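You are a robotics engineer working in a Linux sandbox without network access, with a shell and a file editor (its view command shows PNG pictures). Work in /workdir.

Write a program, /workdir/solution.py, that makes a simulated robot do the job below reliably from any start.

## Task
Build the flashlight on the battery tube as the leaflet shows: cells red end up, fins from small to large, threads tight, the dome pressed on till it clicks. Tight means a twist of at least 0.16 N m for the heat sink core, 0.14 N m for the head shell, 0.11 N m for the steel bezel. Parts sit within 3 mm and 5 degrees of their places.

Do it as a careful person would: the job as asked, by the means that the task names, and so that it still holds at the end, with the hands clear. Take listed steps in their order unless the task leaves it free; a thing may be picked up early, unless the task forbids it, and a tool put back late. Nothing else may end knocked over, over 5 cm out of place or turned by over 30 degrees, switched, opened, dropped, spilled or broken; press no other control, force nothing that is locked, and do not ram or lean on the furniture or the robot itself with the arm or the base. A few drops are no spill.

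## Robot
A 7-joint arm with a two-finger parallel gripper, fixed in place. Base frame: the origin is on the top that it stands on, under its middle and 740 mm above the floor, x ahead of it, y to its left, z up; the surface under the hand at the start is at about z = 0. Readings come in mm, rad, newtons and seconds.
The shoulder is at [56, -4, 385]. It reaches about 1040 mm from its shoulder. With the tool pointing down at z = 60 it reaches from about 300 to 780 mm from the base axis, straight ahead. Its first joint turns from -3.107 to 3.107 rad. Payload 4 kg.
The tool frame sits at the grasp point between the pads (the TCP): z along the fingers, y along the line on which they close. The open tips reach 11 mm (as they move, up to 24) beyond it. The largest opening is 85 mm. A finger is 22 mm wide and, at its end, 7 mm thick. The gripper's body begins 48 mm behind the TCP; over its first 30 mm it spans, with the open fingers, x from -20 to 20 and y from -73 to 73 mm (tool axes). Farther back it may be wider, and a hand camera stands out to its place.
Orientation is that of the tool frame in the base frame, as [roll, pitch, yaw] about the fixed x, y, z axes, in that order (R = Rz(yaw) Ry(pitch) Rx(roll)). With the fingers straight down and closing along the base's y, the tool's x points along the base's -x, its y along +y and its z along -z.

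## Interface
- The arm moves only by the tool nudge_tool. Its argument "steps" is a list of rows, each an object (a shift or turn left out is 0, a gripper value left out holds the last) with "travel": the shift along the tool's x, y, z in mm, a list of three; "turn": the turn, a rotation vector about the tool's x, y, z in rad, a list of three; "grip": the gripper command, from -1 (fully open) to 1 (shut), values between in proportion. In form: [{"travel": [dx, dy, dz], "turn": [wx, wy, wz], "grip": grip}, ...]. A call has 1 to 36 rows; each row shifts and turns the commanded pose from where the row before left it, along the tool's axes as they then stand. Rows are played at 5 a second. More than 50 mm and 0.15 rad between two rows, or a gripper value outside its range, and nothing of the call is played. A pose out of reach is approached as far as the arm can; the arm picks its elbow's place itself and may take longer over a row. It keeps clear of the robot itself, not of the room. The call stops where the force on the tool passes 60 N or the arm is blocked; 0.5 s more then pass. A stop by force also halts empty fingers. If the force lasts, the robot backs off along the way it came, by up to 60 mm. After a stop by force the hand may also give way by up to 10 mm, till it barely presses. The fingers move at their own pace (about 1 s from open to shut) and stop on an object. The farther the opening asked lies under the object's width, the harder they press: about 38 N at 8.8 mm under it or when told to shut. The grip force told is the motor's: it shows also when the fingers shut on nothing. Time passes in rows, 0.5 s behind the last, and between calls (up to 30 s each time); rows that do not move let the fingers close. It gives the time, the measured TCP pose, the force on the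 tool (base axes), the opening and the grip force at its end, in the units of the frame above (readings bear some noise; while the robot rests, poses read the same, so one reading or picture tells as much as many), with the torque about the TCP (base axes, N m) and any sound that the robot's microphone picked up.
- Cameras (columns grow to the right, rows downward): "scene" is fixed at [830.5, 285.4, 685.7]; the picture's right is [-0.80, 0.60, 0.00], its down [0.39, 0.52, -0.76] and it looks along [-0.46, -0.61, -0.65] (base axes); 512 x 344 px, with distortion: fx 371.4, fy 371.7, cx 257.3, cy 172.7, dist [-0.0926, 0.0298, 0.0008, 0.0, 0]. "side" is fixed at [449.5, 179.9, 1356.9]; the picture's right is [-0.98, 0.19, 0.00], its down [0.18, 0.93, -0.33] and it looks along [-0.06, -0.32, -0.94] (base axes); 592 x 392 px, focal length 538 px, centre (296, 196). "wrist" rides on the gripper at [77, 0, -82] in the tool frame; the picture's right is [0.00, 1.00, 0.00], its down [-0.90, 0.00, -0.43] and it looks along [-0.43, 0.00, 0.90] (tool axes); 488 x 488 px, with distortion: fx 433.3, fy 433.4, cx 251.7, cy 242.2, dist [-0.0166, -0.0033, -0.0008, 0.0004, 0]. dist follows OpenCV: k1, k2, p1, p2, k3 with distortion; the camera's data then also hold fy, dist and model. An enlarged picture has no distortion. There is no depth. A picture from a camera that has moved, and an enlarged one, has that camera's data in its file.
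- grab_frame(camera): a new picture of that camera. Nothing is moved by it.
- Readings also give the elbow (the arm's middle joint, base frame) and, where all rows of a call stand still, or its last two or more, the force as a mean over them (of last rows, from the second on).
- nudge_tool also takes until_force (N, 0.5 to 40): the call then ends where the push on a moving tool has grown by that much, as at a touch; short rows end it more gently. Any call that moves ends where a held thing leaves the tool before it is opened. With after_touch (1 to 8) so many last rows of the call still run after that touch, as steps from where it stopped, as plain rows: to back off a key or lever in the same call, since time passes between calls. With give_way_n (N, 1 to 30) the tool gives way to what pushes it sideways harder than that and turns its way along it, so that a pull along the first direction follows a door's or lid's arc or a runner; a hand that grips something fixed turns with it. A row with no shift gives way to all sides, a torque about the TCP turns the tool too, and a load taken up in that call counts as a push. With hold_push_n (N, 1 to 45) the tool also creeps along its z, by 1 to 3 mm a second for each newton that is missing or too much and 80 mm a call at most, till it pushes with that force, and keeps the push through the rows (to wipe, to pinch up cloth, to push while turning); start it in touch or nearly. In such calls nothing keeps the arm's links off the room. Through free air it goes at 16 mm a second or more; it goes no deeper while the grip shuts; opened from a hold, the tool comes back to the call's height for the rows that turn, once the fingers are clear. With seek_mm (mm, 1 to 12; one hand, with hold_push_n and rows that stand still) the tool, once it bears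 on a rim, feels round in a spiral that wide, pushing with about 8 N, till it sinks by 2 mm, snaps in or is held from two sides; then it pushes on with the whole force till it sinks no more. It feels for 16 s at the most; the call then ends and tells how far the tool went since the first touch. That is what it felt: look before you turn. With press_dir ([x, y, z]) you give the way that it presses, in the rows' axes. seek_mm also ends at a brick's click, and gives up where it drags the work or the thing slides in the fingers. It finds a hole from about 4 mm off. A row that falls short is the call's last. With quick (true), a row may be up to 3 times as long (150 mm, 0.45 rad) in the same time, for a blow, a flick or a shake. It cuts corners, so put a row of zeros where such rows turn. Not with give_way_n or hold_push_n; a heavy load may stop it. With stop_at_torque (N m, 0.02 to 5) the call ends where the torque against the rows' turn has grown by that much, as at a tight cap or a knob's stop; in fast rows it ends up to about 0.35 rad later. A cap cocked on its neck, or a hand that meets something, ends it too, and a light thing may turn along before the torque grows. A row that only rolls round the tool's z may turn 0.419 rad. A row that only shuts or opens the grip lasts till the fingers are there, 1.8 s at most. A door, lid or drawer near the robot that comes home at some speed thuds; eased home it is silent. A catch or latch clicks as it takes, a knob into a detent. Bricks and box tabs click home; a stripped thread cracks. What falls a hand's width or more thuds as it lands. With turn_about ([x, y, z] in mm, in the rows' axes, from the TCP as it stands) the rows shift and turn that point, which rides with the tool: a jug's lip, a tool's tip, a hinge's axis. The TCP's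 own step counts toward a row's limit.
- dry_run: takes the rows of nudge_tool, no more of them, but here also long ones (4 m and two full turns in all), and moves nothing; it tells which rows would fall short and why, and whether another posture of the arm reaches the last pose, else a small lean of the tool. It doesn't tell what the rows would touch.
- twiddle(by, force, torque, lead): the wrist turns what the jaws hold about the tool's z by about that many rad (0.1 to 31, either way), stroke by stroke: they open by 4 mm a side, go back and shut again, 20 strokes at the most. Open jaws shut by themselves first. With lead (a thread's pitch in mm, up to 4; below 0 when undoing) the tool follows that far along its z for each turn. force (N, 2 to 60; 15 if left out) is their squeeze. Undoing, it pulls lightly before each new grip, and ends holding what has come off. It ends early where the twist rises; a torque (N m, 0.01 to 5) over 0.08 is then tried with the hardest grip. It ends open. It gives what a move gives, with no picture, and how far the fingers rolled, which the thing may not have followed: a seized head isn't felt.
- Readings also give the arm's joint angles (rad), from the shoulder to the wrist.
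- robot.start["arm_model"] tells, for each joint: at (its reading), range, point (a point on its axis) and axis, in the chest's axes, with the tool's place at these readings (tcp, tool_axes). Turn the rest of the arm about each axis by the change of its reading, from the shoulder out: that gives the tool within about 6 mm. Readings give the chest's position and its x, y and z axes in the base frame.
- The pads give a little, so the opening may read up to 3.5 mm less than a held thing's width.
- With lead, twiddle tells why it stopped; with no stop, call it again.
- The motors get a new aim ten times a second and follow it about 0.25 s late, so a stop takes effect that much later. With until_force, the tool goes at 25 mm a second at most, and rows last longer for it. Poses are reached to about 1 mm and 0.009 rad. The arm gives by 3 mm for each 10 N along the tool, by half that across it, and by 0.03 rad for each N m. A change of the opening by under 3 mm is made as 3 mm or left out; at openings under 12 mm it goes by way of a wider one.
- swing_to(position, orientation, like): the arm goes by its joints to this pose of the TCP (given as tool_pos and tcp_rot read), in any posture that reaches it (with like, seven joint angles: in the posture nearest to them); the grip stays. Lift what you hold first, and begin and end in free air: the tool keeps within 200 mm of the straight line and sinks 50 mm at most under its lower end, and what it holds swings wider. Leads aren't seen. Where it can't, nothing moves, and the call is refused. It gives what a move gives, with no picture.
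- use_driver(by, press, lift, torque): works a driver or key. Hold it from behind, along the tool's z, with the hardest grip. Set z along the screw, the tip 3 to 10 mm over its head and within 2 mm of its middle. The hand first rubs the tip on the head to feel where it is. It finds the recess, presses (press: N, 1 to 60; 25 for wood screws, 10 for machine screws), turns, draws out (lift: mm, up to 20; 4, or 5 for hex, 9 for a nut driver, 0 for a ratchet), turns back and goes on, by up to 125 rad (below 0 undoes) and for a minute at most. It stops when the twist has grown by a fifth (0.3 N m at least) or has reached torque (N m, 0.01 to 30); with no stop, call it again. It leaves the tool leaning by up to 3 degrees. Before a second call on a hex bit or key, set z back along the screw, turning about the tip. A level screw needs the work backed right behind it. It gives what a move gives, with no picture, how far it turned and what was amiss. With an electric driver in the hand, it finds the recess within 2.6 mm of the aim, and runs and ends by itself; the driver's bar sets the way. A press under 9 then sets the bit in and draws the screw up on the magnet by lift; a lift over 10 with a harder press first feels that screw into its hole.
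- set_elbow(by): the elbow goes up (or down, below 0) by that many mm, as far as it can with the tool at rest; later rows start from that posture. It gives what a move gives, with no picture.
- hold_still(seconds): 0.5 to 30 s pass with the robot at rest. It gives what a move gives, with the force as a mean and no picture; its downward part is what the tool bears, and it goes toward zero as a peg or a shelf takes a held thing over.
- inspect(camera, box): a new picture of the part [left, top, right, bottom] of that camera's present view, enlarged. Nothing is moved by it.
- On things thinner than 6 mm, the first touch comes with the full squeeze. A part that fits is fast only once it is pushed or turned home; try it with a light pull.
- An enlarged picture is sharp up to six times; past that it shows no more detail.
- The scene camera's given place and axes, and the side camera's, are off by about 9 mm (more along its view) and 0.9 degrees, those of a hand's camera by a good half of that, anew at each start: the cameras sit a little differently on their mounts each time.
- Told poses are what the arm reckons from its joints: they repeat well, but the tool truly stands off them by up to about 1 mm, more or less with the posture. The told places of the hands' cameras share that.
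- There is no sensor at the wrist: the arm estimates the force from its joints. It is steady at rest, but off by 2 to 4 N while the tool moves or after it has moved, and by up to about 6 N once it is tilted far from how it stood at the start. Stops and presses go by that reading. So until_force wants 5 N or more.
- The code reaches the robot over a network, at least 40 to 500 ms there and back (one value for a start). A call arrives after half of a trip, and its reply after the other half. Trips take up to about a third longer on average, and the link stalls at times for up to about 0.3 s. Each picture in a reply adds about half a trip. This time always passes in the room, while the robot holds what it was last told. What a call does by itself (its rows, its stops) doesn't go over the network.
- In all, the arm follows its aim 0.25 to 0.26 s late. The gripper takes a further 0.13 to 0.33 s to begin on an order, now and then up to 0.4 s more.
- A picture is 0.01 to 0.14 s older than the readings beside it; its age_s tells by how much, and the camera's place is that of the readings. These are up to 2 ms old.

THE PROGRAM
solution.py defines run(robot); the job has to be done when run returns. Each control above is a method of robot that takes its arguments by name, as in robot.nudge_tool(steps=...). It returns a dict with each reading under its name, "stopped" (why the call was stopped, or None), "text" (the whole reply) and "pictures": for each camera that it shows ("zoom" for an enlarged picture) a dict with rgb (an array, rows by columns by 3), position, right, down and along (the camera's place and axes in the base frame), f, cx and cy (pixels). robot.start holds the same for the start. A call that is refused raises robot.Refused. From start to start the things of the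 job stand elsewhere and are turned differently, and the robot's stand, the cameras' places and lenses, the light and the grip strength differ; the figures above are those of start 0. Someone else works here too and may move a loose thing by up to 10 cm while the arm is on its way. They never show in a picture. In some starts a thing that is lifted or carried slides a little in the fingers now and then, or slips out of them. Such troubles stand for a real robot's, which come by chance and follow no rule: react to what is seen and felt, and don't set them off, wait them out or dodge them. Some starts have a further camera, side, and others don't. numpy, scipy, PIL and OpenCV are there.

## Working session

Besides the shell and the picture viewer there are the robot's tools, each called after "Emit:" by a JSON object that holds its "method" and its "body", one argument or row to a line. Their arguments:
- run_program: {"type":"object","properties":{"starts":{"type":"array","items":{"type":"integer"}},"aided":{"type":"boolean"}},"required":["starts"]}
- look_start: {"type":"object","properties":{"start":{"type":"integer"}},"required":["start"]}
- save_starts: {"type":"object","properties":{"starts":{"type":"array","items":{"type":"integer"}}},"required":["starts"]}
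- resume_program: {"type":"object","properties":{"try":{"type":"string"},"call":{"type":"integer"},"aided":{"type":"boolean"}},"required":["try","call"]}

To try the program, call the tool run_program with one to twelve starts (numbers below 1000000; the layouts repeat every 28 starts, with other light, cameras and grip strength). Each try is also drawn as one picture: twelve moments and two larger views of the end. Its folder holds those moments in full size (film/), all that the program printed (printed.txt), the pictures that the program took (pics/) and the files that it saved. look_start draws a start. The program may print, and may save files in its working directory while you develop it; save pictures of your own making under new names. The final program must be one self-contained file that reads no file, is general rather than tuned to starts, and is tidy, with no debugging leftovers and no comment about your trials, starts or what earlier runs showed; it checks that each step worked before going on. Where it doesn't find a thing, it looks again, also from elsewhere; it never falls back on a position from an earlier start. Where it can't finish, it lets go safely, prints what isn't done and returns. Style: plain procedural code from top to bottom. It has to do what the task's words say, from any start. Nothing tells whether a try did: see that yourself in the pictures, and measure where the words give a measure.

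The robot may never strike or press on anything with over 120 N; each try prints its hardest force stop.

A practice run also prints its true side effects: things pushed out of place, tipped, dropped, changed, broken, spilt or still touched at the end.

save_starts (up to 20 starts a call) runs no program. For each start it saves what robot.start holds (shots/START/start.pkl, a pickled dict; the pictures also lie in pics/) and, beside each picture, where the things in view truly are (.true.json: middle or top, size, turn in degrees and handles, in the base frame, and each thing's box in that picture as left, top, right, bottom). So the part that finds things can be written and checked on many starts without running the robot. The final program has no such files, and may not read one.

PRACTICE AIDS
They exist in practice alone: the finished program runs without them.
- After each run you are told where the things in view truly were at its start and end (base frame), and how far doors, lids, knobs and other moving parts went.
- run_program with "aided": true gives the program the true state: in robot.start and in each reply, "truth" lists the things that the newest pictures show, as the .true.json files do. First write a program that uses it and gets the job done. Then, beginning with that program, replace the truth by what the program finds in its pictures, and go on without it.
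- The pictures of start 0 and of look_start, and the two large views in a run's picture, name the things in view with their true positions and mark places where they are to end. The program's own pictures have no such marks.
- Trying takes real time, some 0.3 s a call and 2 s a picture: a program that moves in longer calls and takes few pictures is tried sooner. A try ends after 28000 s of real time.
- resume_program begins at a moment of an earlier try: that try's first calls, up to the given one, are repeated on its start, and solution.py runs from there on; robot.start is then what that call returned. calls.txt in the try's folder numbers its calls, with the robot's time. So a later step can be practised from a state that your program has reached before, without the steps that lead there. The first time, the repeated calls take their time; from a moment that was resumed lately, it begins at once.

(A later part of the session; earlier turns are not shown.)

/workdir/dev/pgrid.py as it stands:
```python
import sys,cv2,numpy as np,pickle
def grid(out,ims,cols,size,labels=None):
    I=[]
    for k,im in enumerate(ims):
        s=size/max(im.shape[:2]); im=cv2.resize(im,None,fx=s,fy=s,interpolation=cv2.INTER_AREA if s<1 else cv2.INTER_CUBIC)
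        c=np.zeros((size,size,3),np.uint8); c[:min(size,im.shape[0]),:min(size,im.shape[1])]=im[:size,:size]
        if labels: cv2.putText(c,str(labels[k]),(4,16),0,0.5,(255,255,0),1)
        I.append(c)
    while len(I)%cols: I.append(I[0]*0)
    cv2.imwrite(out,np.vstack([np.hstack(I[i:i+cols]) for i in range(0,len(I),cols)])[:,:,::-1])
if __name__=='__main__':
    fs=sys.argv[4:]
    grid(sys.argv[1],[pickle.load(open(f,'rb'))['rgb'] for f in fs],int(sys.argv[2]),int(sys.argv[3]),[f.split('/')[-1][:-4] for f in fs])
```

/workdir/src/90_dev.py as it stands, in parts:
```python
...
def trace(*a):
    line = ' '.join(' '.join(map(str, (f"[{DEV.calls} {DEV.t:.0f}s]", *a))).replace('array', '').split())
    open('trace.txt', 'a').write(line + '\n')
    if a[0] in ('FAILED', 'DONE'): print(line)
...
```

```bash
cd /workdir && cat src/60_grasp.py
```

```text
# ---------------------------------------------------------------- taking hold of a part

def on_stand(item):
    return item.pose[0][2] == STANDS.get(item.name)


def grip_for(item):
    """The gasket's wall cannot be pinched while the peg of its stand fills it, nor the board's coil from below."""
    highest = item.pose[0][2] + item.shape.radius * np.hypot(*item.pose[1][:2])
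    if item.name == "gasket" and item.pose[0][2] > 9.5 and highest < 15.5:
        return "gasket on stand"
    return "board rim" if item.name == "board" and item.pose[1][2] < 0 else item.name


def grasp_pose(item, grasp):
    """The tool pose that has the part's axis between the pads, pitched against the fingers.

    Steep pitches take the part from its side, and on a stand the tips can reach below it. The soft gasket is taken by its wall.
    """
    width, height, _ = GRIPS[grasp.grip]
    origin, axis = item.pose
    hinge = unit(np.cross(UP, axis)) if abs(axis[2]) < 0.9999 else about_z(np.arctan2(origin[1], origin[0])) @ [0, 1, 0]
    rot = np.column_stack([np.cross(hinge, axis), hinge, axis]) @ about_z(grasp.yaw) @ DOWNWARD @ about_y(grasp.pitch) @ about_z(grasp.roll)
    if grasp.side is None:
        anchor = np.array([np.clip(-30 * grasp.pitch, -7, 7), wall_offset(grasp.grip), tip_reach(width)])
        if on_stand(item) and item.name != "gasket" and (item.name in SLIDERS or abs(grasp.pitch) > SLANTS[item.name]):
            anchor[0], height = anchor[0] / 2, -1.5
        else:
            height += (11 - abs(anchor[0])) * abs(np.sin(grasp.pitch))
    else:
        share, sink = grasp.side
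        anchor = np.array([0, 0, tip_reach(width) - (sink - 11 * abs(np.cos(grasp.pitch))) / abs(np.sin(grasp.pitch))])
        height = share * item.shape.height
    return origin + height * axis - rot @ anchor, rot


def wall_offset(grip):
    return SHAPES[grip].radius - GRIPS[grip][0] / 2 if grip == "gasket" else 0


def way_out(rot):
    """The steepest direction in which the open fingers come away from a part."""
    return unit(UP - rot[:, 1] * rot[2, 1])


def hindrance(job, maps, points):
    """A cost for how deep and how closely these points come to the things on the bench."""
    return sum(weight * np.clip(0.5 - height_over(job, heights, points).min(), 0, 12) for weight, heights in maps)


def hindrance_maps(job, without=None):
    known = known_heights(job, without)
    return [(3.0, known), (0.5, widened(job, known, 4)), (0.1, widened(job, known, 10)),
            (0.3, job.clutter), (0.05, widened(job, job.clutter, 10)), (0.05, widened(job, 3 * job.clutter, 4))]


def grasp_styles(item):
    """The ways to take a part, as (cost, grip, pitch, roll, side); side is the share of its length and the tips' depth past its axis.

    The last ways serve only to turn a part over or to get it out of a tight place.
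    """
    grip, tall = grip_for(item), item.shape.height > 20
    styles = [(abs(pitch) * (12 if item.name == "gasket" else 3) + 2 * (abs(pitch) > SLANTS[item.name]), grip, pitch, 0, None)
              for pitch in np.radians([0, 7, -7, 14, -14, 22, -22, 32, -32, 45, -45])]
    shares = (0.6, 0.45, 0.8) + (0.25,) * (item.name == "cell") if tall else (0.4, 0.1, -0.2)
    deep = min(GRIPS[grip][0] / 2 - 2.5, 14.5)
    for pitch in np.radians([58, 68, 78, 88, 115, -65, -90, -118, -125, -135] if item.pose[1][2] < 0.9 or tall else []):
        cost = 3 * pitch + 2 if 0 < pitch < 1.6 else 13 + 8 * max(-pitch - 2.05, 0)
        styles += [(cost + 3 * abs(share - shares[0]) + 3 * (sink < deep), grip, pitch, 0, (share, sink))
                   for share in shares for sink in (deep, 11 * abs(np.cos(pitch)) + 2) if 11 * abs(np.cos(pitch)) < sink <= deep]
    if grip + " ends" in GRIPS:
        styles += [(13, grip + " ends", np.pi / 2, roll, (0.5, 4)) for roll in (np.pi / 2, -np.pi / 2)]
    return styles


def plan_grasp(job, item):
    """The best grasp of a part, straight from above wherever that can be done; None if there is none."""
    maps, grasps = hindrance_maps(job, item), []
    for cost, grip, pitch, roll, side in grasp_styles(item):
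        for play in (18, 8):
            width = GRIPS[grip][0]
            opening = min(width + play, WIDE_OPEN)
            points = np.vstack([finger_points(opening), finger_points(width), hand_points(opening)])
            for yaw in np.arange(24) * np.pi / 12:
                grasp = SimpleNamespace(grip=grip, yaw=yaw, pitch=pitch, roll=roll, side=side, opening=opening)
                pos, rot = grasp_pose(item, grasp)
                if rot[2, 2] > -0.45 or abs(rot[2, 1]) > 0.6:
                    continue
                joints = [joints_for(pos + rise * way_out(rot), rot, 0.08) for rise in (0, HOVER)]
                if joints[0] is None or joints[1] is None:
                    continue
                tried = sum(np.linalg.norm(pos - other) < 8 and abs(rot[:, 1] @ closing) > 0.95 for other, closing in item.misses)
                grasp.cost = (cost + hindrance(job, maps, pos + points @ rot.T) + 3 * abs(rot[2, 1]) + 2 * (1 + rot[2, 2])
                              + 0.1 * abs(joints[0][6]) + 0.6 * (play < 18) + 2.5 * tried)
                grasps.append(grasp)
    return min(grasps, key=lambda grasp: grasp.cost, default=None)


def look_at(job, shape, pose):
    return look(job, middle_of(shape, pose), 2 * np.hypot(shape.radius, shape.height / 2) + 30)


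def measure(job, item):
    """Measure a loose part from close by; False if it is no longer there."""
    view = look_at(job, item.shape, item.pose)
    for spread in ([3, 3, 1, 0.04, 0.04, 0.04], [4, 4, 4, 0.2, 0.2, 0.2]):
        fit = fit_pose(item.shape, item.pose, [view], spread, solids=stack_near(job, item.pose[0], 75), finest=0.3)
        moved = np.linalg.norm(middle_of(item.shape, fit.pose) - middle_of(item.shape, item.pose))
        trace("measure", item.name, round(fit.edges, 2), round(fit.paint, 2), round(moved, 1))
        if recognised(item.name, fit) and moved < 10:
            if item.views and moved < 4:
                fit = fit_pose(item.shape, fit.pose, [view] + item.views, [1, 1, 1.5, 0.05, 0.05, 0.05], finest=0.3)
                forget_maps(item.views)
            item.pose = settled(item, fit.pose, [view], 0.2)
            return True
    return False


def held_pose(job):
    origin, axis = job.held.in_hand
    return job.pos + job.rot @ origin, job.rot @ axis


def lower(job, lengths, direction=-UP, force=7):
    """Feel forward by rows of these lengths; gives why the move was stopped, if it was."""
    poses = [(job.aim[0] + direction * length, job.aim[1]) for length in np.cumsum(lengths)]
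    return follow(job, poses, until_force=force)["stopped"]


def let_go(job):
    """Open the jaws a little and draw them off the part."""
    set_jaws(job, min(job.opening + 12, WIDE_OPEN))
    job.held = None
    shift(job, HOVER * way_out(job.rot), 20)


def close_on(job, item, grasp):
    """From over a measured part, go down round it and shut the jaws; False if that fails."""
    grasp.yaw = min(np.arange(72) * np.pi / 36,
                    key=lambda yaw: np.abs(grasp_pose(item, SimpleNamespace(**dict(vars(grasp), yaw=yaw)))[1] - job.aim[1]).sum())
    pos, rot = grasp_pose(item, grasp)
    out, (width, _, squeeze) = way_out(rot), GRIPS[grasp.grip]
    item.misses.append((pos, rot[:, 1]))
    follow(job, between(job.aim, (pos + (HOVER - 15) * out, rot)))
    touched = lower(job, [5] * 6 + [3] * 4, -out, 8)
    miss = pos - job.pos
    if not touched and not lower(job, [np.linalg.norm(miss) / 3] * 3, unit(miss), 8):
        set_jaws(job, width - squeeze)
        trace("closed", job.opening, width, job.pos - pos)
        if -min(4.5 if grasp.grip == "gasket" else 3, squeeze - 0.5) < job.opening - width < 2.5:
            return True
        set_jaws(job, grasp.opening)
    trace("missed", touched, job.pos - pos)
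    shift(job, HOVER * out, 20)
    return False


def pick_up(job, item):
    """Try once to take a loose part and lift it; False if it is no longer where it was thought to be."""
    grasp = plan_grasp(job, item)
    if grasp is None:
        return False
    pos, rot = grasp_pose(item, grasp)
    if not travel(job, pos + HOVER * way_out(rot), rot, grasp.opening):
        item.misses.append((pos, rot[:, 1]))
        return True
    planned, grip = item.pose, grip_for(item)
    if not measure(job, item):
        return False
    trace("grasp", item.name, item.pose, np.round([grasp.cost, grasp.yaw, grasp.pitch, grasp.opening], 2), grasp.side)
    changed = angle_between(planned[1], item.pose[1]) > 0.15 or np.linalg.norm(planned[0] - item.pose[0]) > 7
    if changed or grip_for(item) != grip or not close_on(job, item, grasp):
        return True
    note_stand(job, item)
    if grasp.grip == "gasket on stand":
        unseat(job, item)
        return True
    origin, axis = job.rot.T @ (item.pose[0] - job.pos), job.rot.T @ item.pose[1]
    item.in_hand = (origin, axis) if grasp.roll else (np.array([origin[0], wall_offset(grasp.grip), origin[2]]), unit(axis * [1, 0, 1]))
    if stack_near(job, item.pose[0], 30) and lower(job, [1] * 5 + [3] * 5, UP, 6):
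        trace("stuck on the stack")
        let_go(job)
        return True
    item.shape, item.views, item.misses, item.gripped, job.held = SHAPES[item.name], [], [], job.opening, item
    strike_off(job, item)
    update_skyline(job)
    lift(job)
    return True


def lift(job):
    """Lift the held part gently, and draw it out from under the robot's base plate where that overhangs it."""
    hull = hull_points(job.held.shape, held_pose(job))
    ahead, behind = (PEDESTAL.max(0) + 8 - hull.min(0))[:2], (PEDESTAL.min(0) - 8 - hull.max(0))[:2]
    steps = [rise * UP for rise in (2, 5, 10, 16, 24, 36, 50)]
    if ahead.min() > 0 > behind.max():
        aside = min([*np.eye(2, 3) * ahead[:, None], *np.eye(2, 3) * behind[:, None]], key=np.linalg.norm)
        steps = [step for step in steps if step[2] < max(PEDESTAL_GAP - hull[:, 2].max(), 3)]
        steps += [steps[-1] + aside * share for share in (0.3, 0.6, 1)] + [aside + rise * UP for rise in (45, 80, 110)]
    follow(job, [(job.aim[0] + step, job.aim[1]) for step in steps])


def strike_off(job, item):
    job.loose = [other for other in job.loose if other is not item]


def note_stand(job, item):
    """The stand that a part leaves behind is in the way from now on."""
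    if on_stand(item):
        job.stands += [item.pose[0] + ring(item.shape.radius - 2, 0, 16), item.pose[0] + ring(item.shape.corners[:, 0].min() or 5, 5.3, 16)]


def unseat(job, item):
    """Shift the gasket onto the peg of its stand, where its wall can be pinched.

    Held across, it gives way and slides out at once, so it is flicked up and pushed along by one finger.
    """
    maps, (start, rot) = hindrance_maps(job, item), job.aim
    points = np.vstack([finger_points(job.opening + 12), hand_points(job.opening)]) @ rot.T + start + 13 * UP
    way = min((rot[:, 1] * side for side in (1, -1)), key=lambda way: hindrance(job, maps, points + 22 * way))
    stopped = follow(job, [(start + rise * UP + push * way, rot) for rise, push in ((15, 0), (14, 8), (13, 22))])["stopped"]
    trace("whisked", job.pos - start, job.opening, stopped)
    item.pose = (item.pose[0] + 3 * UP + (job.pos - start) * [1, 1, 0], unit(UP + 0.2 * way))
    item.views, item.misses = [], []
    let_go(job)


def still_holding(job):
    return job.opening > job.held.gripped - 2.5


def check_hold(job):
    """Measure how the part sits in the fingers; False if it is not seen there."""
    item = job.held
    view = look_at(job, item.shape, held_pose(job))
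    pos, rot = view.tool
    expected, best = (pos + rot @ item.in_hand[0], rot @ item.in_hand[1]), (0, None)
    for spread in ([1, 0.3, 0.6, 0.01, 0.03, 0], [3, 0.5, 3, 0.03, 0.2, 0], [6, 1, 6, 0.06, 0.5, 0]):
        fit = fit_pose(item.shape, expected, [view], spread, rot)
        merit = fit.edges - 0.02 * np.linalg.norm(middle_of(item.shape, fit.pose) - middle_of(item.shape, expected))
        trace("in hand", item.name, rot.T @ (fit.pose[0] - pos) - item.in_hand[0], rot.T @ fit.pose[1], round(fit.edges, 2), round(fit.paint, 2))
        if merit > best[0] + 0.04:
            best = (merit, fit.pose)
        if best[0] > 0.53:
            break
    if best[0] > 0.4:
        item.in_hand = (rot.T @ (best[1][0] - pos), rot.T @ best[1][1])
    return best[0] > 0.4


def placing_lean(job):
    """The hand's rotation that brings the held part as near upright as the bench leaves room for; one held by its ends stays level."""
    axis = job.held.in_hand[1]
    hull, hand = hull_points(job.held.shape, job.held.in_hand), hand_points(job.opening)
    righting = Rotation.from_matrix(frame_of(-axis).T).as_rotvec()
    for share in np.linspace(1, 0, 61) if abs(axis[1]) < 0.7 else []:
        rot = DOWNWARD @ turned(righting * share)
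        if (hand @ rot[2]).min() > (hull @ rot[2]).min() + 3:
            return rot
    return DOWNWARD


def placing_pose(job, place, yaw):
    """The tool pose that sets the held part down on this place."""
    origin, axis = job.held.in_hand
    rot = about_z(yaw) @ placing_lean(job)
    return resting(job.held.shape, rot @ axis, 0)[0] + place - rot @ origin, rot


def slant(job):
    """The angle between the held part and the fingers."""
    return angle_between(job.held.in_hand[1], -UP)


def plan_placing(job, places):
    """The best of these places for the held part, and the hand's yaw there; None if none is in reach."""
    maps = hindrance_maps(job)
    points = np.vstack([finger_points(job.opening + 12, 8), hand_points(job.opening + 12)])
    options = []
    for yaw in np.arange(24) * np.pi / 12:
        offset, rot = placing_pose(job, np.zeros(3), yaw)
        for extra, place in places:
            pos = place + offset
            joints = [joints_for(pos + rise * UP, rot, 0.1) for rise in (0, HOVER + 20)]
            if joints[0] is not None and joints[1] is not None:
                cost = extra + hindrance(job, maps, pos + points @ rot.T) + 0.1 * np.abs(joints[0] - job.joints).sum() + 0.1 * abs(joints[0][6])
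                options.append((cost, place, yaw))
    return min(options, key=lambda option: option[0])[1:] if options else None


def free_places(job, spots, radius):
    """Those spots that are level and empty and that the hand reaches from straight above, each with a cost."""
    heights, places = np.maximum(known_heights(job), job.clutter), []
    discs = [np.vstack([ring(r, 0, 32) for r in np.arange(reach, 0, -8)]) for reach in (radius, radius + 30)]
    for spot in spots:
        near, wide = (-height_over(job, heights, spot + disc) for disc in discs)
        if np.ptp(near) == 0 and near[0] <= MAT_TOP and all(joints_for(spot + z * UP, DOWNWARD, 0.1) is not None for z in (20, 100)):
            places.append((0.02 * np.ptp(wide) + abs(np.linalg.norm(spot) - 480) / 200, spot + near[0] * UP))
    return sorted(places, key=lambda entry: entry[0])[:40]


def stand_up(job):
    """Stand the held part on a free place, so that it can be taken afresh from straight above."""
    item = job.held
    spots = [bench_point(job, along, forward) for along in range(-300, 361, 30) for forward in range(-60, 241, 30)]
    plan = plan_placing(job, free_places(job, spots, 45) or free_places(job, spots, 32))
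    if plan is None:
        raise RuntimeError(f"there is no free place for the {item.name}")
    place, yaw = plan
    if not travel(job, *placing_pose(job, place + 25 * UP, yaw)) or not still_holding(job):
        return
    check_hold(job)
    follow(job, between(job.aim, placing_pose(job, place + 12 * UP, yaw), 10, 0.06), until_force=8)
    lower(job, [2] * 4 + [1] * 12, force=6)
    origin, axis = held_pose(job)
    axis = UP if axis[2] > 0.9 else axis
    item.pose = (origin * [1, 1, 0] + resting(item.shape, axis, place[2])[0] * UP, axis)
    trace("stood", item.name, held_pose(job), place)
    let_go(job)
    job.loose.append(item)
    update_skyline(job)


def fetch(job, name, near):
    """Get a part of this kind into the fingers, pointing along them; near is where one went missing."""
    for _ in range(30):
        items = [item for item in job.loose if item.name == name]
        if job.held and not still_holding(job):
            job.held, near = None, job.pos
            set_jaws(job, WIDE_OPEN)
        elif job.held and slant(job) < SLANTS[name]:
            return
        elif job.held:
            stand_up(job)
        elif not items or near is not None:
            search(job, name, near)
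            near = None
        else:
            item = max(items, key=lambda item: item.pose[0][2] - 20 * len(item.misses) + 40 * item.pose[1][2])
            if not pick_up(job, item):
                strike_off(job, item)
                near = middle_of(item.shape, item.pose)
    raise RuntimeError(f"the {name} could not be picked up")
```

```bash
cd /workdir && cat src/70_build.py src/80_run.py src/90_dev.py; cat exp/stress.py; cat dev/build.sh dev/ed.py
```

```text
# ---------------------------------------------------------------- building

def line_up(job, place):
    """Bring the held part's underside over the place; the arm misses small moves, so it sinks as it corrects."""
    for _ in range(4):
        miss = (place - held_pose(job)[0]) * [1, 1, 0]
        if np.linalg.norm(miss) < 0.45:
            break
        shift(job, miss - UP)


def insert(job, name, seat, attempt):
    """Lower the held part to where it is let go or screwed on; False if it does not get there.

    Each further attempt aims a little to another side. A ring that is well on the core slides home by itself.
    """
    entry, stop = SEATS[name][1], seat[2] + SEATS[name][2] - SEATS[name][0]
    over = seat * [1, 1, 0] + entry * UP
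    plan = plan_placing(job, [(0, over + 10 * UP)])
    if not plan or not travel(job, *placing_pose(job, over + 22 * UP, plan[1])) or not still_holding(job) or not check_hold(job):
        return False
    if slant(job) > 1.3 * SLANTS[name]:
        return False
    follow(job, between(job.aim, placing_pose(job, over + 10 * UP, plan[1]), 10, 0.06))
    line_up(job, over - 0.8 * job.rot[:, 0] * (name == "spacer") + about_z(2.4 * attempt) @ [0.6 * (attempt > 1), 0, 0])
    trace("lined up", name, held_pose(job)[0] - over, held_pose(job)[1])
    depth = held_pose(job)[0][2] - stop + 2
    slide = max(entry - stop - 14, 0)
    first, count = int(min(depth - slide, held_pose(job)[0][2] - entry + 10)), int(np.ceil(slide / 4))
    stopped = lower(job, [1] * first + [slide / max(count, 1)] * count + [1] * int(round(depth - slide - first)), force=6)
    trace("lowered", name, bool(stopped), held_pose(job)[0] - seat, held_pose(job)[0][2] - stop)
    if name in SLIDERS and held_pose(job)[0][2] < entry - 11:
        return True
    if stopped and name not in SLIDERS and still_holding(job) and held_pose(job)[0][2] > stop + 2:
        heed(job, job.robot.nudge_tool(steps=[{}] * 2, hold_push_n=10, seek_mm=3))
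        lose_aim(job)
        trace("sought", held_pose(job)[0] - seat, held_pose(job)[0][2] - stop)
    if still_holding(job) and held_pose(job)[0][2] > stop + 2:
        lower(job, [2] * 4 + [4] * int((entry + 12 - held_pose(job)[0][2]) / 4), UP, 8)
        return False
    return True


def screw_tight(job, name):
    """Turn the part down till it is tight; False if the twist never rises."""
    for _ in range(4):
        reply = heed(job, job.robot.twiddle(by=25, force=25, torque=2 * THREADS[name], lead=1.5))
        lose_aim(job)
        trace("twiddle", reply["stopped"], reply.get("fingers rolled"), reply.get("strokes"), job.pos)
        if reply["stopped"]:
            return "torque" in reply["stopped"]
    return False


def press_dome(job, seat):
    """Press on the dome's top with shut fingers, harder and harder; True once it has clicked."""
    top = seat + (SHAPES["dome"].height + tip_reach(0)) * UP
    set_jaws(job, 0)
    follow(job, between(job.aim, (top + 12 * UP, about_z(np.arctan2(*-job.rot[1::-1, 0])) @ DOWNWARD), 20))
    if lower(job, [1] * 18, force=6):
        for force in (15, 25, 35, 45):
            if not clicked(job):
                heed(job, job.robot.nudge_tool(steps=[{}] * 8, hold_push_n=force))
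                trace("press", force, job.pos - top, job.heard)
        if not clicked(job):
            heed(job, job.robot.nudge_tool(steps=[{"travel": [0, 0, 1]}] * 3 + [{}] * 3))
        heed(job, job.robot.nudge_tool(steps=[{"travel": [0, 0, -5]}] * 5))
        lose_aim(job)
    shift(job, 35 * UP, 20)
    set_jaws(job, 60)
    return clicked(job)


def clicked(job):
    return "snap" in job.heard or "click" in job.heard


def find_on_stack(job, name, seat):
    """The pose of a part that is on or over its seat; None if it is seen there from no side."""
    shape, solids, drop = SHAPES[name], stack_near(job, seat, 30), SEATS[name][1] - seat[2]
    for attempt in range(3):
        guesses = [(0, [0.7, 0.7, 3, 0.04, 0.04, 0.04])]
        if attempt:
            spin = about_z(2 * attempt - 3) @ about_z(np.arctan2(seat[1], seat[0])) @ DOWNWARD
            travel(job, seat * [1, 1, 0] + (SEATS[name][1] + shape.height + 50) * UP, spin, WIDE_OPEN)
            guesses += [(height, [3, 3, 5, 0.2, 0.2, 0.2]) for height in np.linspace(0, drop, int(drop / 10) + 2)]
        view = look(job, seat + (drop * (attempt > 0) + shape.height) / 2 * UP,
                    2 * np.hypot(shape.radius, shape.height / 2) + 30 + drop * (attempt > 0) / 2)
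        fit = max((fit_pose(shape, (seat + height * UP, UP), [view], spread, solids=solids) for height, spread in guesses),
                  key=lambda fit: fit.edges + fit.paint / 4)
        trace("seat", name, fit.pose[0] - seat, fit.pose[1], round(fit.edges, 2), round(fit.paint, 2))
        if fit.edges > (0.6 if name in SLIDERS else 0.5) - 0.03 * attempt and fit.paint > 0.15:
            return fit.pose
    return None


def is_seated(pose, seat):
    return np.linalg.norm((pose[0] - seat)[:2]) < 6 and pose[0][2] - seat[2] < 4.2 and pose[1][2] > np.cos(0.13)


def fit_part(job, name, seat):
    """Fetch a part and fit it, afresh wherever it goes astray; one that slips out may still fall into its seat."""
    missing_near = None
    for attempt in range(10):
        fetch(job, name, missing_near)
        job.heard = ""
        placed = insert(job, name, seat, attempt)
        missing_near = None if still_holding(job) and not placed else job.pos
        if missing_near is None:
            if attempt % 3 == 2:
                stand_up(job)
            continue
        fast = name not in THREADS or still_holding(job) and screw_tight(job, name)
        let_go(job)
        pose = find_on_stack(job, name, seat) if stack_near(job, missing_near, 100) else None
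        if pose and fast and is_seated(pose, seat) and (name != "dome" or press_dome(job, seat)):
            job.built.append(new_item(name, SHAPES[name], (seat, UP)))
            update_skyline(job)
            return
        if pose:
            trace("not seated", name, fast)
            job.loose.append(new_item(name, SHAPES[name], pose))
            missing_near = None
    raise RuntimeError(f"the {name} could not be fitted")


def new_job(robot):
    job = SimpleNamespace(robot=robot, camera=as_view(robot.start["pictures"]["wrist"]), mount_error=np.zeros(6),
                          balance=np.zeros(2), held=None, heard="", loose=[], built=[], stands=[], eye_offsets=[], ground=sheet(np.zeros(2), 0, (10, 10), 2))
    heed(job, robot.start)
    lose_aim(job)
    job.skyline = np.full(job.ground.size[::-1], 280.0)
    return job


def prepare(job):
    shift(job, 90 * UP)
    find_work_place(job)
    calibrate(job)
    if abs(job.plate_yaw - job.heading) < 0.35:
        lay_out(job, job.tube - about_z(job.plate_yaw) @ TUBE_ON_BENCH, job.plate_yaw)
    job.built.append(SimpleNamespace(name="tube", shape=SHAPES["tube"], pose=(job.tube, UP)))
    views = survey(job, survey_spots(job), 470)
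    job.balance[:] = colour_cast(views)
    map_bench(job, views)
    take_stock(job, views)
    update_skyline(job)
    job.pockets = find_pockets(job)


def build(job):
    for index in range(len(job.built) - 1, len(ORDER)):
        checkpoint(job)
        name = ORDER[index]
        seat = job.pockets[index] if name == "cell" else job.tube + SEATS[name][0] * UP
        if name == "spacer":
            seat = seat + 13 * ORDER[:index].count("spacer") * UP
        fit_part(job, name, seat)


def give_up(job, trouble):
    """Put down whatever is in the fingers and say what is left to do."""
    print(f"Not done: {trouble}. Still to fit: {', '.join(ORDER[max(len(job.built) - 1, 0):])}.")
    if job.held:
        try:
            stand_up(job)
        except (RuntimeError, job.robot.Refused):
            pass
    if job.held:
        lower(job, [4] * 100)
        let_go(job)


def run(robot):
    job = new_job(robot)
    try:
        prepare(job)
        build(job)
    except (RuntimeError, robot.Refused) as trouble:
        give_up(job, trouble)
    shift(job, 60 * UP)


import pickle, time, zlib, base64, traceback
cv2.setNumThreads(1)
np.set_printoptions(precision=2, suppress=True, linewidth=200)
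DEV = SimpleNamespace(best={}, job=None, truth=None, rate=0, kinds=ORDER, dropped=set(), random=None, t=0, calls=0, fits=0, view=None, log=[], pics=[])
STATES = {}
def trace(*a):
    line = ' '.join(' '.join(map(str, (f"[{DEV.calls} {DEV.t:.0f}s]", *a))).replace('array', '').split())
    open('trace.txt', 'a').write(line + '\n')
    if a[0] in ('FAILED', 'DONE'): print(line)
def keep(name, obj): pickle.dump(obj, open(name + '.pkl', 'wb'))
def bare(view): return SimpleNamespace(**{**vars(view), 'maps': {}})
def checkpoint(job):
    state = {k: v for k, v in vars(job).items() if k not in ('robot', 'camera')}
    state['loose'] = [SimpleNamespace(**{**vars(i), 'views': [], 'shape': [n for n in SHAPES if SHAPES[n] is i.shape][0]}) for i in job.loose]
    state['built'] = [SimpleNamespace(**{**vars(i), 'views': [], 'shape': i.name}) for i in job.built]
    open(f'state_{len(job.built) - 1:02d}.bin', 'wb').write(zlib.compress(pickle.dumps((DEV.t, DEV.calls, state))))
    trace('---- checkpoint', len(job.built) - 1, (ORDER + ['end'])[len(job.built) - 1], f'cpu {time.process_time():.0f}')
class Spy:
    def due(self, k):
        job = DEV.job
        if not DEV.rate or not job or not job.held or len(k) > 1 or len(k['steps']) < 3: return False
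        if sum(np.linalg.norm(r.get('travel', 0)) for r in k['steps']) < 40 or (len(job.built), 1) in DEV.dropped or job.held.name not in DEV.kinds: return False
        return held_pose(job)[0][2] > 25 and DEV.random.random() < DEV.rate
    def drop(self, k):
        job = DEV.job; DEV.dropped.add((len(job.built), 1)); rows = k['steps']; i = DEV.random.integers(0, len(rows) - 1)
        rows[i]['grip'] = grip_value(job.opening + 12)
        self.r.nudge_tool(steps=rows[:i + 4])
        reply = self.r.nudge_tool(steps=[{'grip': 1}])
        return dict(reply, stopped='DEV: the held thing left the tool')
    def tell(self):
        self.r.hold_still(seconds=2)
        p = self.start['pictures']; camera = 'side' if 'side' in p else 'scene'; h, w = p[camera]['rgb'].shape[:2]
        things = self.r.grab_frame(camera=camera)['truth']; things = things['things'] if isinstance(things, dict) else things
        job = DEV.job; known = [middle_of(i.shape, i.pose) for i in job.loose + job.built]
        trace('TRUTH', job.held and job.held.name, 'from', job.held and held_pose(job)[0].round(), [(t['name'], t['centre'], t.get('tilt')) for t in things if t.get('size') and max(t['size']) < 75 and 'stand' not in t['name'] and min(np.linalg.norm(k - t['centre']) for k in known) > 7])
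    def __init__(self, robot): self.r, self.start, self.Refused = robot, robot.start, robot.Refused
    def __getattr__(self, name):
        def call(**k):
            DEV.calls += 1
            reply = self.drop(k) if name == 'nudge_tool' and self.due(k) else getattr(self.r, name)(**k)
            if reply.get('truth'): DEV.truth = reply['truth']
            if 'left the tool' in (reply.get('stopped') or '') and DEV.truth: self.tell()
            DEV.t = reply.get('time', DEV.t)
            DEV.log.append(f"{DEV.calls} {name} {({a: (len(b) if a == 'steps' else b) for a, b in k.items() if a not in ('like', 'position', 'orientation')})} | " + ' '.join(f"{n}={reply.get(n)}" for n in ('time', 'tool_pos', 'force', 'ft_torque', 'gripper_width', 'stopped')))
            extra = [l for l in reply['text'].splitlines() if 'sound' in l.lower() or 'heard' in l.lower()]
            if reply.get('stopped') and 'until_force' not in k or extra or 'seek_mm' in k or 'hold_push_n' in k: trace('  !', name, reply.get('stopped'), extra, reply.get('force'), reply['text'][:300] if 'seek_mm' in k else '')
            return reply
        return call
_look, _fit, _survey = look, fit_pose, survey
def look(job, point=None, span=None):
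    DEV.view = _look(job, point, span); DEV.view.call = DEV.calls
    return DEV.view
def survey(job, spots, distance):
    views = _survey(job, spots, distance)
    keep(f'survey_{DEV.calls}', (SimpleNamespace(**{k: v for k, v in vars(job).items() if k not in ('robot', 'loose', 'built', 'held')}), [bare(v) for v in views]))
    return views
def fit_pose(shape, pose, views, spread, frame=np.eye(3), solids=(), finest=0.2):
    fit = _fit(shape, pose, views, spread, frame, solids, finest)
    if finest < 0.8 and views and (views[0] is DEV.view or views[-1] is DEV.view) and fit.edges >= DEV.best.get(DEV.view.call, 0) * (views[0] is not DEV.view):
        DEV.best[DEV.view.call] = fit.edges
        name = [n for n in SHAPES if SHAPES[n] is shape][0]
        things = DEV.truth['things'] if isinstance(DEV.truth, dict) else DEV.truth
        if things and DEV.job and fit.edges > 0.55:
            m = middle_of(shape, fit.pose); t = min((t for t in things if 'centre' in t and 'size' in t), key=lambda t: np.linalg.norm(m - t['centre']) + abs(max(t['size'][:2]) - 2 * shape.radius))
            open('bias.txt', 'a').write(repr((name, DEV.view.call, bool(DEV.job.held), t['name'], (t['centre'] - m).round(2).tolist(), views[0].tool[1].round(3).tolist(), m.round(1).tolist(), np.round(DEV.job.tube, 2).tolist())) + '\n')
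        keep(f'fit_{DEV.view.call:04d}', (name, bare(DEV.view), pose, fit, [([n for n in SHAPES if SHAPES[n] is s][0], p) for s, p in solids]))
    return fit
def run(robot):
    spy = Spy(robot)
    job = new_job(spy) if robot.start['time'] < 1 else None
    try:
        if job is None:
            DEV.t, DEV.calls, state = min((pickle.loads(zlib.decompress(base64.b64decode(s))) for s in STATES.values()),
                                          key=lambda s: np.linalg.norm(s[2]['pos'] - robot.start['tool_pos']))
            job = SimpleNamespace(robot=spy, **state)
            job.camera = as_view(robot.grab_frame(camera='wrist')['pictures']['wrist']); DEV.calls += 1
            for item in job.loose + job.built: item.shape = SHAPES[item.shape]
            heed(job, robot.start)
        else:
            prepare(job)
            trace('stock', [(i.name, round(float(i.merit), 2)) for i in job.loose if i.merit < 0.25], len(job.loose))
        DEV.job, DEV.random = job, np.random.default_rng(int(abs(job.tube[0] * 1000)))
        build(job)
        checkpoint(job); shift(job, 60 * UP); trace('DONE')
    except Exception:
        trace('FAILED', traceback.format_exc()[-400:] if 'RuntimeError' not in traceback.format_exc() else traceback.format_exc().splitlines()[-1])
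    open('log.txt', 'w').write('\n'.join(DEV.log))
def restore(robot, key=None):
    spy = Spy(robot)
    states = {k: pickle.loads(zlib.decompress(base64.b64decode(s))) for k, s in STATES.items()}
    _, _, state = states[key or list(states)[0]]
    job = SimpleNamespace(robot=spy, **state)
    job.camera = as_view(robot.grab_frame(camera='wrist')['pictures']['wrist']); DEV.scene = robot.grab_frame(camera='scene')['pictures']['scene']
    for item in job.loose + job.built: item.shape = SHAPES[item.shape]; item.misses = []
    heed(job, robot.start); lose_aim(job)
    return job
def snap(job, tag, point, span, camera='scene'):
    p = getattr(DEV, 'scene', None) or job.robot.start['pictures'][camera]; v = as_view(p); c = project(v, point); h = max(span / 2 * pixels_per_mm(v, point), 25)
    rgb = job.robot.inspect(camera=camera, box=[int(c[0] - h), int(c[1] - h), int(c[0] + h), int(c[1] + h)])['pictures']['zoom']['rgb']
    cv2.imwrite(f'x_{tag}.png', rgb[..., ::-1])
def wsnap(job, tag, point, span):
    cv2.imwrite(f'x_{tag}.png', look(job, point, span).rgb[..., ::-1])
DEV.rate = 0.45
#!/bin/bash
# build.sh [experiment.py [RUN:K ...]]
cd /workdir && cat src/[0-9]*.py > solution.py
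if [ -n "$1" ]; then
  exp=$1; shift
  for s in "$@"; do echo "STATES['$s'] = '$(base64 -w0 runs/${s%:*}/state_$(printf %02d ${s#*:}).bin)'" >> solution.py; done
  [ "$exp" != "-" ] && cat $exp >> solution.py
fi
PYTHONDONTWRITEBYTECODE=1 python3 -c "import solution" && wc -l solution.py
def ed(name,*pairs):
    import glob
    p=glob.glob(f'/workdir/src/{name}*.py')[0]; s=open(p).read()
    for a,b in zip(pairs[::2],pairs[1::2]):
        assert s.count(a)==1,(name,s.count(a),a[:70]); s=s.replace(a,b)
    open(p,'w').write(s)
def fn(name,func,text):
    import glob,re
    p=glob.glob(f'/workdir/src/{name}*.py')[0]; s=open(p).read()
    a=s.index(f'def {func}('); m=re.search(r'\n\n\n(def |# |[A-Z])',s[a:]); b=a+m.start() if m else len(s.rstrip('\n'))
    s=s[:a]+text.strip('\n')+s[b:] if text.strip() else s[:a-3]+s[b:]
    open(p,'w').write(s)
```

```bash
cd /workdir && ls runs | tail -40 | tr '\n' ' '; cat > dev/v.py <<'EOF'
import re,glob,collections,numpy as np
S=collections.defaultdict(list)
for f in sorted(glob.glob('/workdir/runs/03[0-9]_*/trace.txt')):
    L=open(f).read().splitlines()
    for i,l in enumerate(L):
        m=re.match(r'\[\d+ \d+s\] measure ([a-z ]+) ([\d.]+) ([\d.]+) ([\d.]+)',l)
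        if m:
            ok = i+2<len(L) and ' grasp ' in L[i+1] and ' closed ' in L[i+2] and not ' missed' in L[i+3]
            if ok: S['measure',m[1]].append((float(m[2]),float(m[3])))
        m=re.match(r'\[\d+ \d+s\] seat ([a-z ]+) \[.*\] ([\d.]+) ([\d.]+)',l)
        if m and i+1<len(L) and 'checkpoint' in L[i+1]:
            S['seat',m[1]].append((float(m[2]),float(m[3])))
for k in sorted(S):
    a=np.array(S[k]); print(k,len(a),'edges',np.percentile(a[:,0],[0,5,50]).round(2),'paint',np.percentile(a[:,1],[0,5,50]).round(2))
EOF
dev/py dev/v.py
```

```text
028_start14 029_start14 030_start14 031_start14 032_start14 033_start1 033_start10 033_start17 033_start2 033_start20 033_start4 033_start5 033_start8 034_start1 035_start10 035_start20 035_start5 036_start11 036_start12 036_start13 036_start15 036_start16 036_start19 036_start3 036_start6 036_start7 036_start9 037_start6 038_start0 038_start14 038_start18 038_start21 038_start22 038_start24 039_start18 039_start22 039_start24 039_start25 039_start26 039_start27 ('measure', 'bezel') 16 edges [0.77 0.78 0.84] paint [0.64 0.8  1.  ]
('measure', 'board') 37 edges [0.52 0.87 0.89] paint [0.52 0.83 0.89]
('measure', 'cell') 142 edges [0.5  0.76 0.86] paint [0.16 0.56 0.86]
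('measure', 'centring ring') 20 edges [0.8  0.81 0.86] paint [0.56 0.62 1.  ]
('measure', 'core') 45 edges [0.58 0.6  0.74] paint [0.35 0.36 0.69]
('measure', 'dimmer') 25 edges [0.79 0.8  0.84] paint [0.66 0.66 0.75]
('measure', 'dome') 12 edges [0.84 0.86 0.88] paint [0.58 0.59 0.7 ]
('measure', 'gasket') 60 edges [0.75 0.84 0.87] paint [0.85 0.99 1.  ]
('measure', 'large fin') 19 edges [0.82 0.84 0.87] paint [1. 1. 1.]
('measure', 'lens') 19 edges [0.51 0.56 0.82] paint [0.73 0.78 0.9 ]
('measure', 'medium fin') 21 edges [0.84 0.86 0.87] paint [1. 1. 1.]
('measure', 'pill') 20 edges [0.64 0.85 0.9 ] paint [0.63 0.75 0.96]
('measure', 'reflector') 20 edges [0.81 0.82 0.85] paint [0.81 0.82 0.85]
('measure', 'shell') 17 edges [0.69 0.7  0.74] paint [0.28 0.34 0.5 ]
('measure', 'small fin') 22 edges [0.84 0.85 0.88] paint [1. 1. 1.]
('measure', 'spacer') 71 edges [0.67 0.84 0.88] paint [0.51 0.54 0.85]
('seat', 'bezel') 11 edges [0.74 0.74 0.77] paint [1. 1. 1.]
('seat', 'board') 21 edges [0.8  0.81 0.82] paint [0.81 0.83 0.89]
('seat', 'cell') 83 edges [0.56 0.58 0.69] paint [0.28 0.3  0.49]
('seat', 'centring ring') 16 edges [0.74 0.76 0.8 ] paint [0.85 0.89 0.93]
('seat', 'core') 19 edges [0.68 0.68 0.7 ] paint [0.37 0.4  0.52]
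('seat', 'dimmer') 19 edges [0.65 0.65 0.69] paint [0.71 0.72 0.75]
('seat', 'gasket') 13 edges [0.77 0.78 0.81] paint [0.98 0.98 0.99]
('seat', 'large fin') 17 edges [0.72 0.73 0.76] paint [0.85 0.95 0.98]
('seat', 'lens') 12 edges [0.76 0.78 0.84] paint [0.76 0.78 0.84]
('seat', 'medium fin') 18 edges [0.75 0.75 0.79] paint [0.92 0.94 0.97]
('seat', 'pill') 16 edges [0.79 0.83 0.86] paint [0.84 0.89 0.94]
('seat', 'reflector') 15 edges [0.69 0.69 0.73] paint [0.69 0.69 0.73]
('seat', 'shell') 15 edges [0.58 0.6  0.64] paint [0.74 0.74 0.79]
('seat', 'small fin') 19 edges [0.79 0.79 0.8 ] paint [0.95 0.95 1.  ]
('seat', 'spacer') 54 edges [0.46 0.77 0.82] paint [0.23 0.61 0.67]
```

```bash
cd /workdir && grep -h "examine" runs/039_*/trace.txt | cut -c1-130 | awk '{ $1="";$2="";$3=""; print }' | head -120; cat dev/d.py; cat dev/stock2.py
```

```text
   cell 0.42 [ 491. -101. 14.] -> [492. -99. 10.] [ 0.17 0.98 -0. ] 0.71 0.9
   cell 0.38 [ 378. -226. 9.] -> [ 378. -226. 10.] [-0.56 -0.83 -0. ] 0.68 0.79
   cell 0.43 [ 492. -118. 9.] -> [ 492. -118. 9.] [0.98 0.19 0. ] 0.7 0.87
   cell 0.45 [ 467. -186. 8.] -> [ 466. -185. 9.] [-0.05 -1. 0. ] 0.73 0.88
   cell 0.44 [489. -84. 9.] -> [488. -84. 10.] [0.48 0.88 0.01] 0.72 0.89
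   cell 0.44 [424. -81. 9.] -> [423. -81. 9.] [-0.98 0.2 0.01] 0.7 0.86
   core 0.39 [ 431. -237. 25.] -> [ 431. -238. 27.] [-0.57 -0.77 -0.28] 0.59 0.79
   dimmer 0.58 [591. -83. 9.] -> [591. -84. 5.] [0. 0. 1.] 0.84 0.63
   dimmer 0.53 [ 426. -212. 11.] -> [ 426. -212. 12.] [ 0.04 -0.01 1. ] 0.85 0.75
   spacer 0.54 [ 534. -244. 9.] -> [ 535. -244. 9.] [0.02 0.01 1. ] 0.87 0.72
   medium fin 0.58 [ 437. -289. 10.] -> [ 437. -289. 10.] [-0.23 -0. 0.97] 0.85 1.0
   spacer 0.56 [ 472. -247. 7.] -> [ 472. -247. 9.] [0.02 0.01 1. ] 0.86 0.72
   pill 1.0 [ 350. -223. 155.] -> [ 350. -223. 144.] [ 0.01 -0.05 1. ] 0.49 0.65
   pill 1.0 [ 350. -223. 155.] -> [ 349. -224. 146.] [ 0.02 -0.04 1. ] 0.48 0.67
   pill 0.14 [ 832. -174. 9.] -> [ 830. -176. 5.] [-0.07 -0.8 -0.6 ] 0.55 0.43
   pill 0.19 [ 869. -177. 14.] -> [ 871. -174. 3.] [ 0.05 0.81 -0.58] 0.52 0.47
   pill 0.17 [ 843. -163. 9.] -> [ 843. -159. 5.] [ 0.21 -0.08 -0.97] 0.54 0.38
   pill 0.25 [ 872. -182. 11.] -> [ 873. -181. 5.] [-0.07 -0.8 -0.6 ] 0.59 0.53
   cell 0.37 [ 337. -453. 8.] -> [ 336. -451. 8.] [-0.79 -0.61 -0. ] 0.68 0.84
   cell 0.35 [ 541. -276. 25.] -> [ 540. -276. 26.] [-0.43 -0.82 -0.38] 0.66 0.75
   cell 0.39 [ 495. -112. 9.] -> [ 494. -112. 9.] [ 0.41 -0.91 -0.03] 0.64 0.92
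   board 0.57 [ 473. -261. 0.] -> [ 473. -261. -0.] [ 0.01 0.04 -1. ] 0.76 0.76
   board 0.61 [ 474. -264. 2.] -> [ 474. -264. -0.] [ 0.07 0.02 -1. ] 0.75 0.75
   cell 0.41 [282. -35. 10.] -> [281. -35. 9.] [-0.84 0.55 0.01] 0.68 0.93
   cell 0.39 [ 289. -218. 13.] -> [ 289. -218. 15.] [ 1. -0.04 0. ] 0.71 0.73
   core 0.38 [ 546. -139. 27.] -> [ 545. -140. 29.] [-0.76 0.63 -0.17] 0.58 0.79
   dimmer 0.53 [ 498. -222. 9.] -> [ 496. -221. 11.] [-0.01 -0. 1. ] 0.86 0.85
   pill 0.53 [ 356. -264. 7.] -> [ 355. -265. 7.] [0.01 0.01 1. ] 0.91 0.98
   centring ring 0.37 [ 314. -355. 6.] -> [ 313. -355. 6.] [ 0.42 -0.33 0.85] 0.85 0.91
   reflector 0.54 [ 129. -277. 18.] -> [ 129. -277. 21.] [-0. 0. 1.] 0.83 0.83
   gasket 1.0 [ 401. -173. 190.] -> [ 402. -173. 176.] [0.17 0.02 0.98] 0.8 0.0
   gasket 0.09 [ 440. -363. 38.] -> [ 439. -370. 33.] [ 0. -1. 0.05] 0.65 0.0
   gasket 0.09 [ 414. -362. 37.] -> [ 418. -371. 29.] [ 0. -1. 0.05] 0.63 0.0
   gasket 0.08 [ 185. -235. 11.] -> [ 185. -233. 9.] [-0.07 0.14 0.99] 0.52 0.0
   gasket 0.07 [ 509. -354. 31.] -> [ 525. -360. 30.] [0. 1. 0.07] 0.51 0.0
   cell 0.35 [ 477. -313. 10.] -> [ 477. -312. 10.] [ 0.02 -1. -0.01] 0.62 0.74
   cell 0.44 [ 541. -139. 11.] -> [ 541. -139. 13.] [ 0.53 -0.84 0.1 ] 0.67 0.81
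   cell 0.42 [490. -87. 8.] -> [489. -88. 10.] [ 0.7 -0.72 0.02] 0.6 0.8
   cell 0.42 [ 478. -135. 9.] -> [ 478. -136. 9.] [-0.7 -0.71 -0.02] 0.7 0.82
   board 0.51 [ 698. -196. 12.] -> [ 700. -198. 7.] [ 0.04 0.22 -0.98] 0.68 0.68
   board 0.52 [ 677. -137. 7.] -> [ 677. -138. -5.] [-0.03 0.02 -1. ] 0.93 0.93
   board 0.54 [ 717. -125. 7.] -> [ 716. -126. -4.] [-0. -0.03 -1. ] 0.93 0.93
   board 0.43 [516. 93. 17.] -> [516. 100. 7.] [-0. -0.01 -1. ] 0.85 0.85
   cell 0.41 [ 441. -353. 8.] -> [ 441. -353. 10.] [0.52 0.85 0.01] 0.67 0.85
   cell 0.39 [ 523. -213. 13.] -> [ 523. -213. 15.] [ 0.64 0.77 -0.03] 0.69 0.78
   board 0.43 [ 185. -255. 16.] -> [ 184. -246. 16.] [-0.22 0.28 -0.93] 0.62 0.62
   board 0.31 [ 294. -170. 7.] -> [ 301. -167. -17.] [ 0.06 -0.41 -0.91] 0.56 0.56
   board 0.34 [ 178. -245. 14.] -> [ 185. -247. 14.] [-0.1 -0.08 -0.99] 0.59 0.59
   board 0.35 [ 408. -344. 15.] -> [ 413. -346. 15.] [ 0.38 0. -0.92] 0.38 0.38
   board 0.24 [ 296. -171. -3.] -> [ 302. -169. -10.] [-0.02 -0.49 -0.87] 0.47 0.47
   board 0.24 [ 297. -154. 24.] -> [ 295. -161. 9.] [-0.35 0.08 -0.93] 0.47 0.47
   board 0.22 [ 314. -168. 21.] -> [ 300. -172. 11.] [-0.02 -0.06 -1. ] 0.47 0.47
   board 0.48 [546. -18. 6.] -> [546. -19. 7.] [-0.01 -0.01 -1. ] 0.9 0.9
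   board 0.58 [ 515. -126. 7.] -> [ 516. -125. 7.] [-0.01 0.01 -1. ] 0.83 0.83
import sys,glob,pickle,time,json; sys.path.insert(0,'/workdir/dev'); sys.path.insert(0,'/workdir')
from solution import *
import solution as S
from pgrid import grid
HE=np.array([2.81,1.33,-11.7,*np.radians([-0.055,-0.019,-0.073])])
def old(n,d='runs/011_start12/',he=HE):
    out=[]
    for f in sorted(glob.glob('/workdir/'+d+n+'_?.pkl')):
        v=as_view(pickle.load(open(f,'rb'))); rot=v.told[1]@CAMERA_AXES.T; v.tool=(v.told[0]-rot@[77,0,-82.],rot); v.opening=85
        v.eye,v.axes=remount(v.told,he); v.balance=np.zeros(2); out.append(v)
    return out
def overlay(v,shape,pose,solids=(),size=400,span=None,col=(255,0,255)):
    c=project(v,pose[0]+pose[1]*shape.height/2); half=(span or 2.5*np.hypot(shape.radius,shape.height/2))/2*pixels_per_mm(v,pose[0])
    k=size/(2*half); M=np.array([[k,0,size/2-k*c[0]],[0,k,size/2-k*c[1]]])
    im=cv2.warpAffine(v.rgb,M,(size,size),flags=cv2.INTER_CUBIC)
    p,_=contour(v,shape,pose,solids)
    for u in (project(v,p)@M[:,:2].T+M[:,2] if col else []): cv2.circle(im,(int(u[0]*16),int(u[1]*16)),14,col,-1,cv2.LINE_AA,4)
    return im
def tilt(a): return np.degrees(angle_between(a,UP))
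def ld(f): return pickle.load(open(f,'rb'))
NAMES={'yellow cell':'cell','driver board':'board','dimmer ring':'dimmer','spacer ring':'spacer','small copper fin':'small fin','medium copper fin':'medium fin','large copper fin':'large fin','led pill':'pill','centring ring':'centring ring','reflector':'reflector','glow gasket':'gasket','domed lens':'lens','heat sink core':'core'}
def truth(s):
    out={}
    for f in glob.glob(f'/workdir/shots/{s%28}/pics/*.true.json'):
        T=json.load(open(f)); T=T if isinstance(T,list) else T.get('things',T)
        for t in T:
            if t.get('name') in NAMES: out[(NAMES[t['name']],tuple(t.get('middle') or t.get('centre') or t.get('center') or t.get('pos')))]=t
    return out
def surveys():
    return {int(f.split('start')[1].split('/')[0]):f for f in sorted(glob.glob('/workdir/runs/*/survey.pkl')) if f>'/workdir/runs/012'}
def lsurvey(f):
    job,V,pads=ld(f)
    for v in V: v.maps={}
    job.balance[:]=colour_cast(V); job.ground=sheet(job.middle,job.heading,(720,420),2)
    return job,V,pads
def state(run,k):
    import zlib
    t,c,st=pickle.loads(zlib.decompress(open(f'/workdir/runs/{run}/state_{k:02d}.bin','rb').read())); job=SimpleNamespace(**st)
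    for i in job.loose+job.built: i.shape=SHAPES[i.shape]
    return job
"""stock2.py RUNS...: take stock on the first saved survey of each run and compare with the truth"""
from d import *
import resource
from stock import show
def first_survey(run):
    fs=sorted(glob.glob(f'/workdir/runs/{run}/survey_*.pkl'),key=lambda f:int(f.split('_')[-1][:-4]))
    if fs:
        job,V=ld(fs[0])
    else: job,V,_=lsurvey(f'/workdir/runs/{run}/survey.pkl')
    job.loose=[]; job.mistaken=[]; job.held=None; job.built=[SimpleNamespace(shape=SHAPES['tube'],pose=(job.tube,UP))]
    return job,V
if __name__=='__main__':
  for run in sys.argv[1:]:
    s=int(run.split('start')[1]); job,V=first_survey(run); t0=time.process_time()
    map_bench(job,V); left=take_stock(job,V,ORDER); T=truth(s); bad=[]
    for (n,c) in T:
        e=min([np.linalg.norm(middle_of(i.shape,i.pose)-c) for i in job.loose if i.name==n]+[999])
        if e>(6 if n=='core' else 3): bad.append((n,round(e)))
    print(run,'left',left,'off',bad,f'{time.process_time()-t0:.0f}s',resource.getrusage(0).ru_maxrss//1000,'MB',[(i.name[:6],round(float(i.merit),2)) for i in job.loose if i.merit<0.22],flush=True)
    show(job,V,f'/tmp/s{s}.png')
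```

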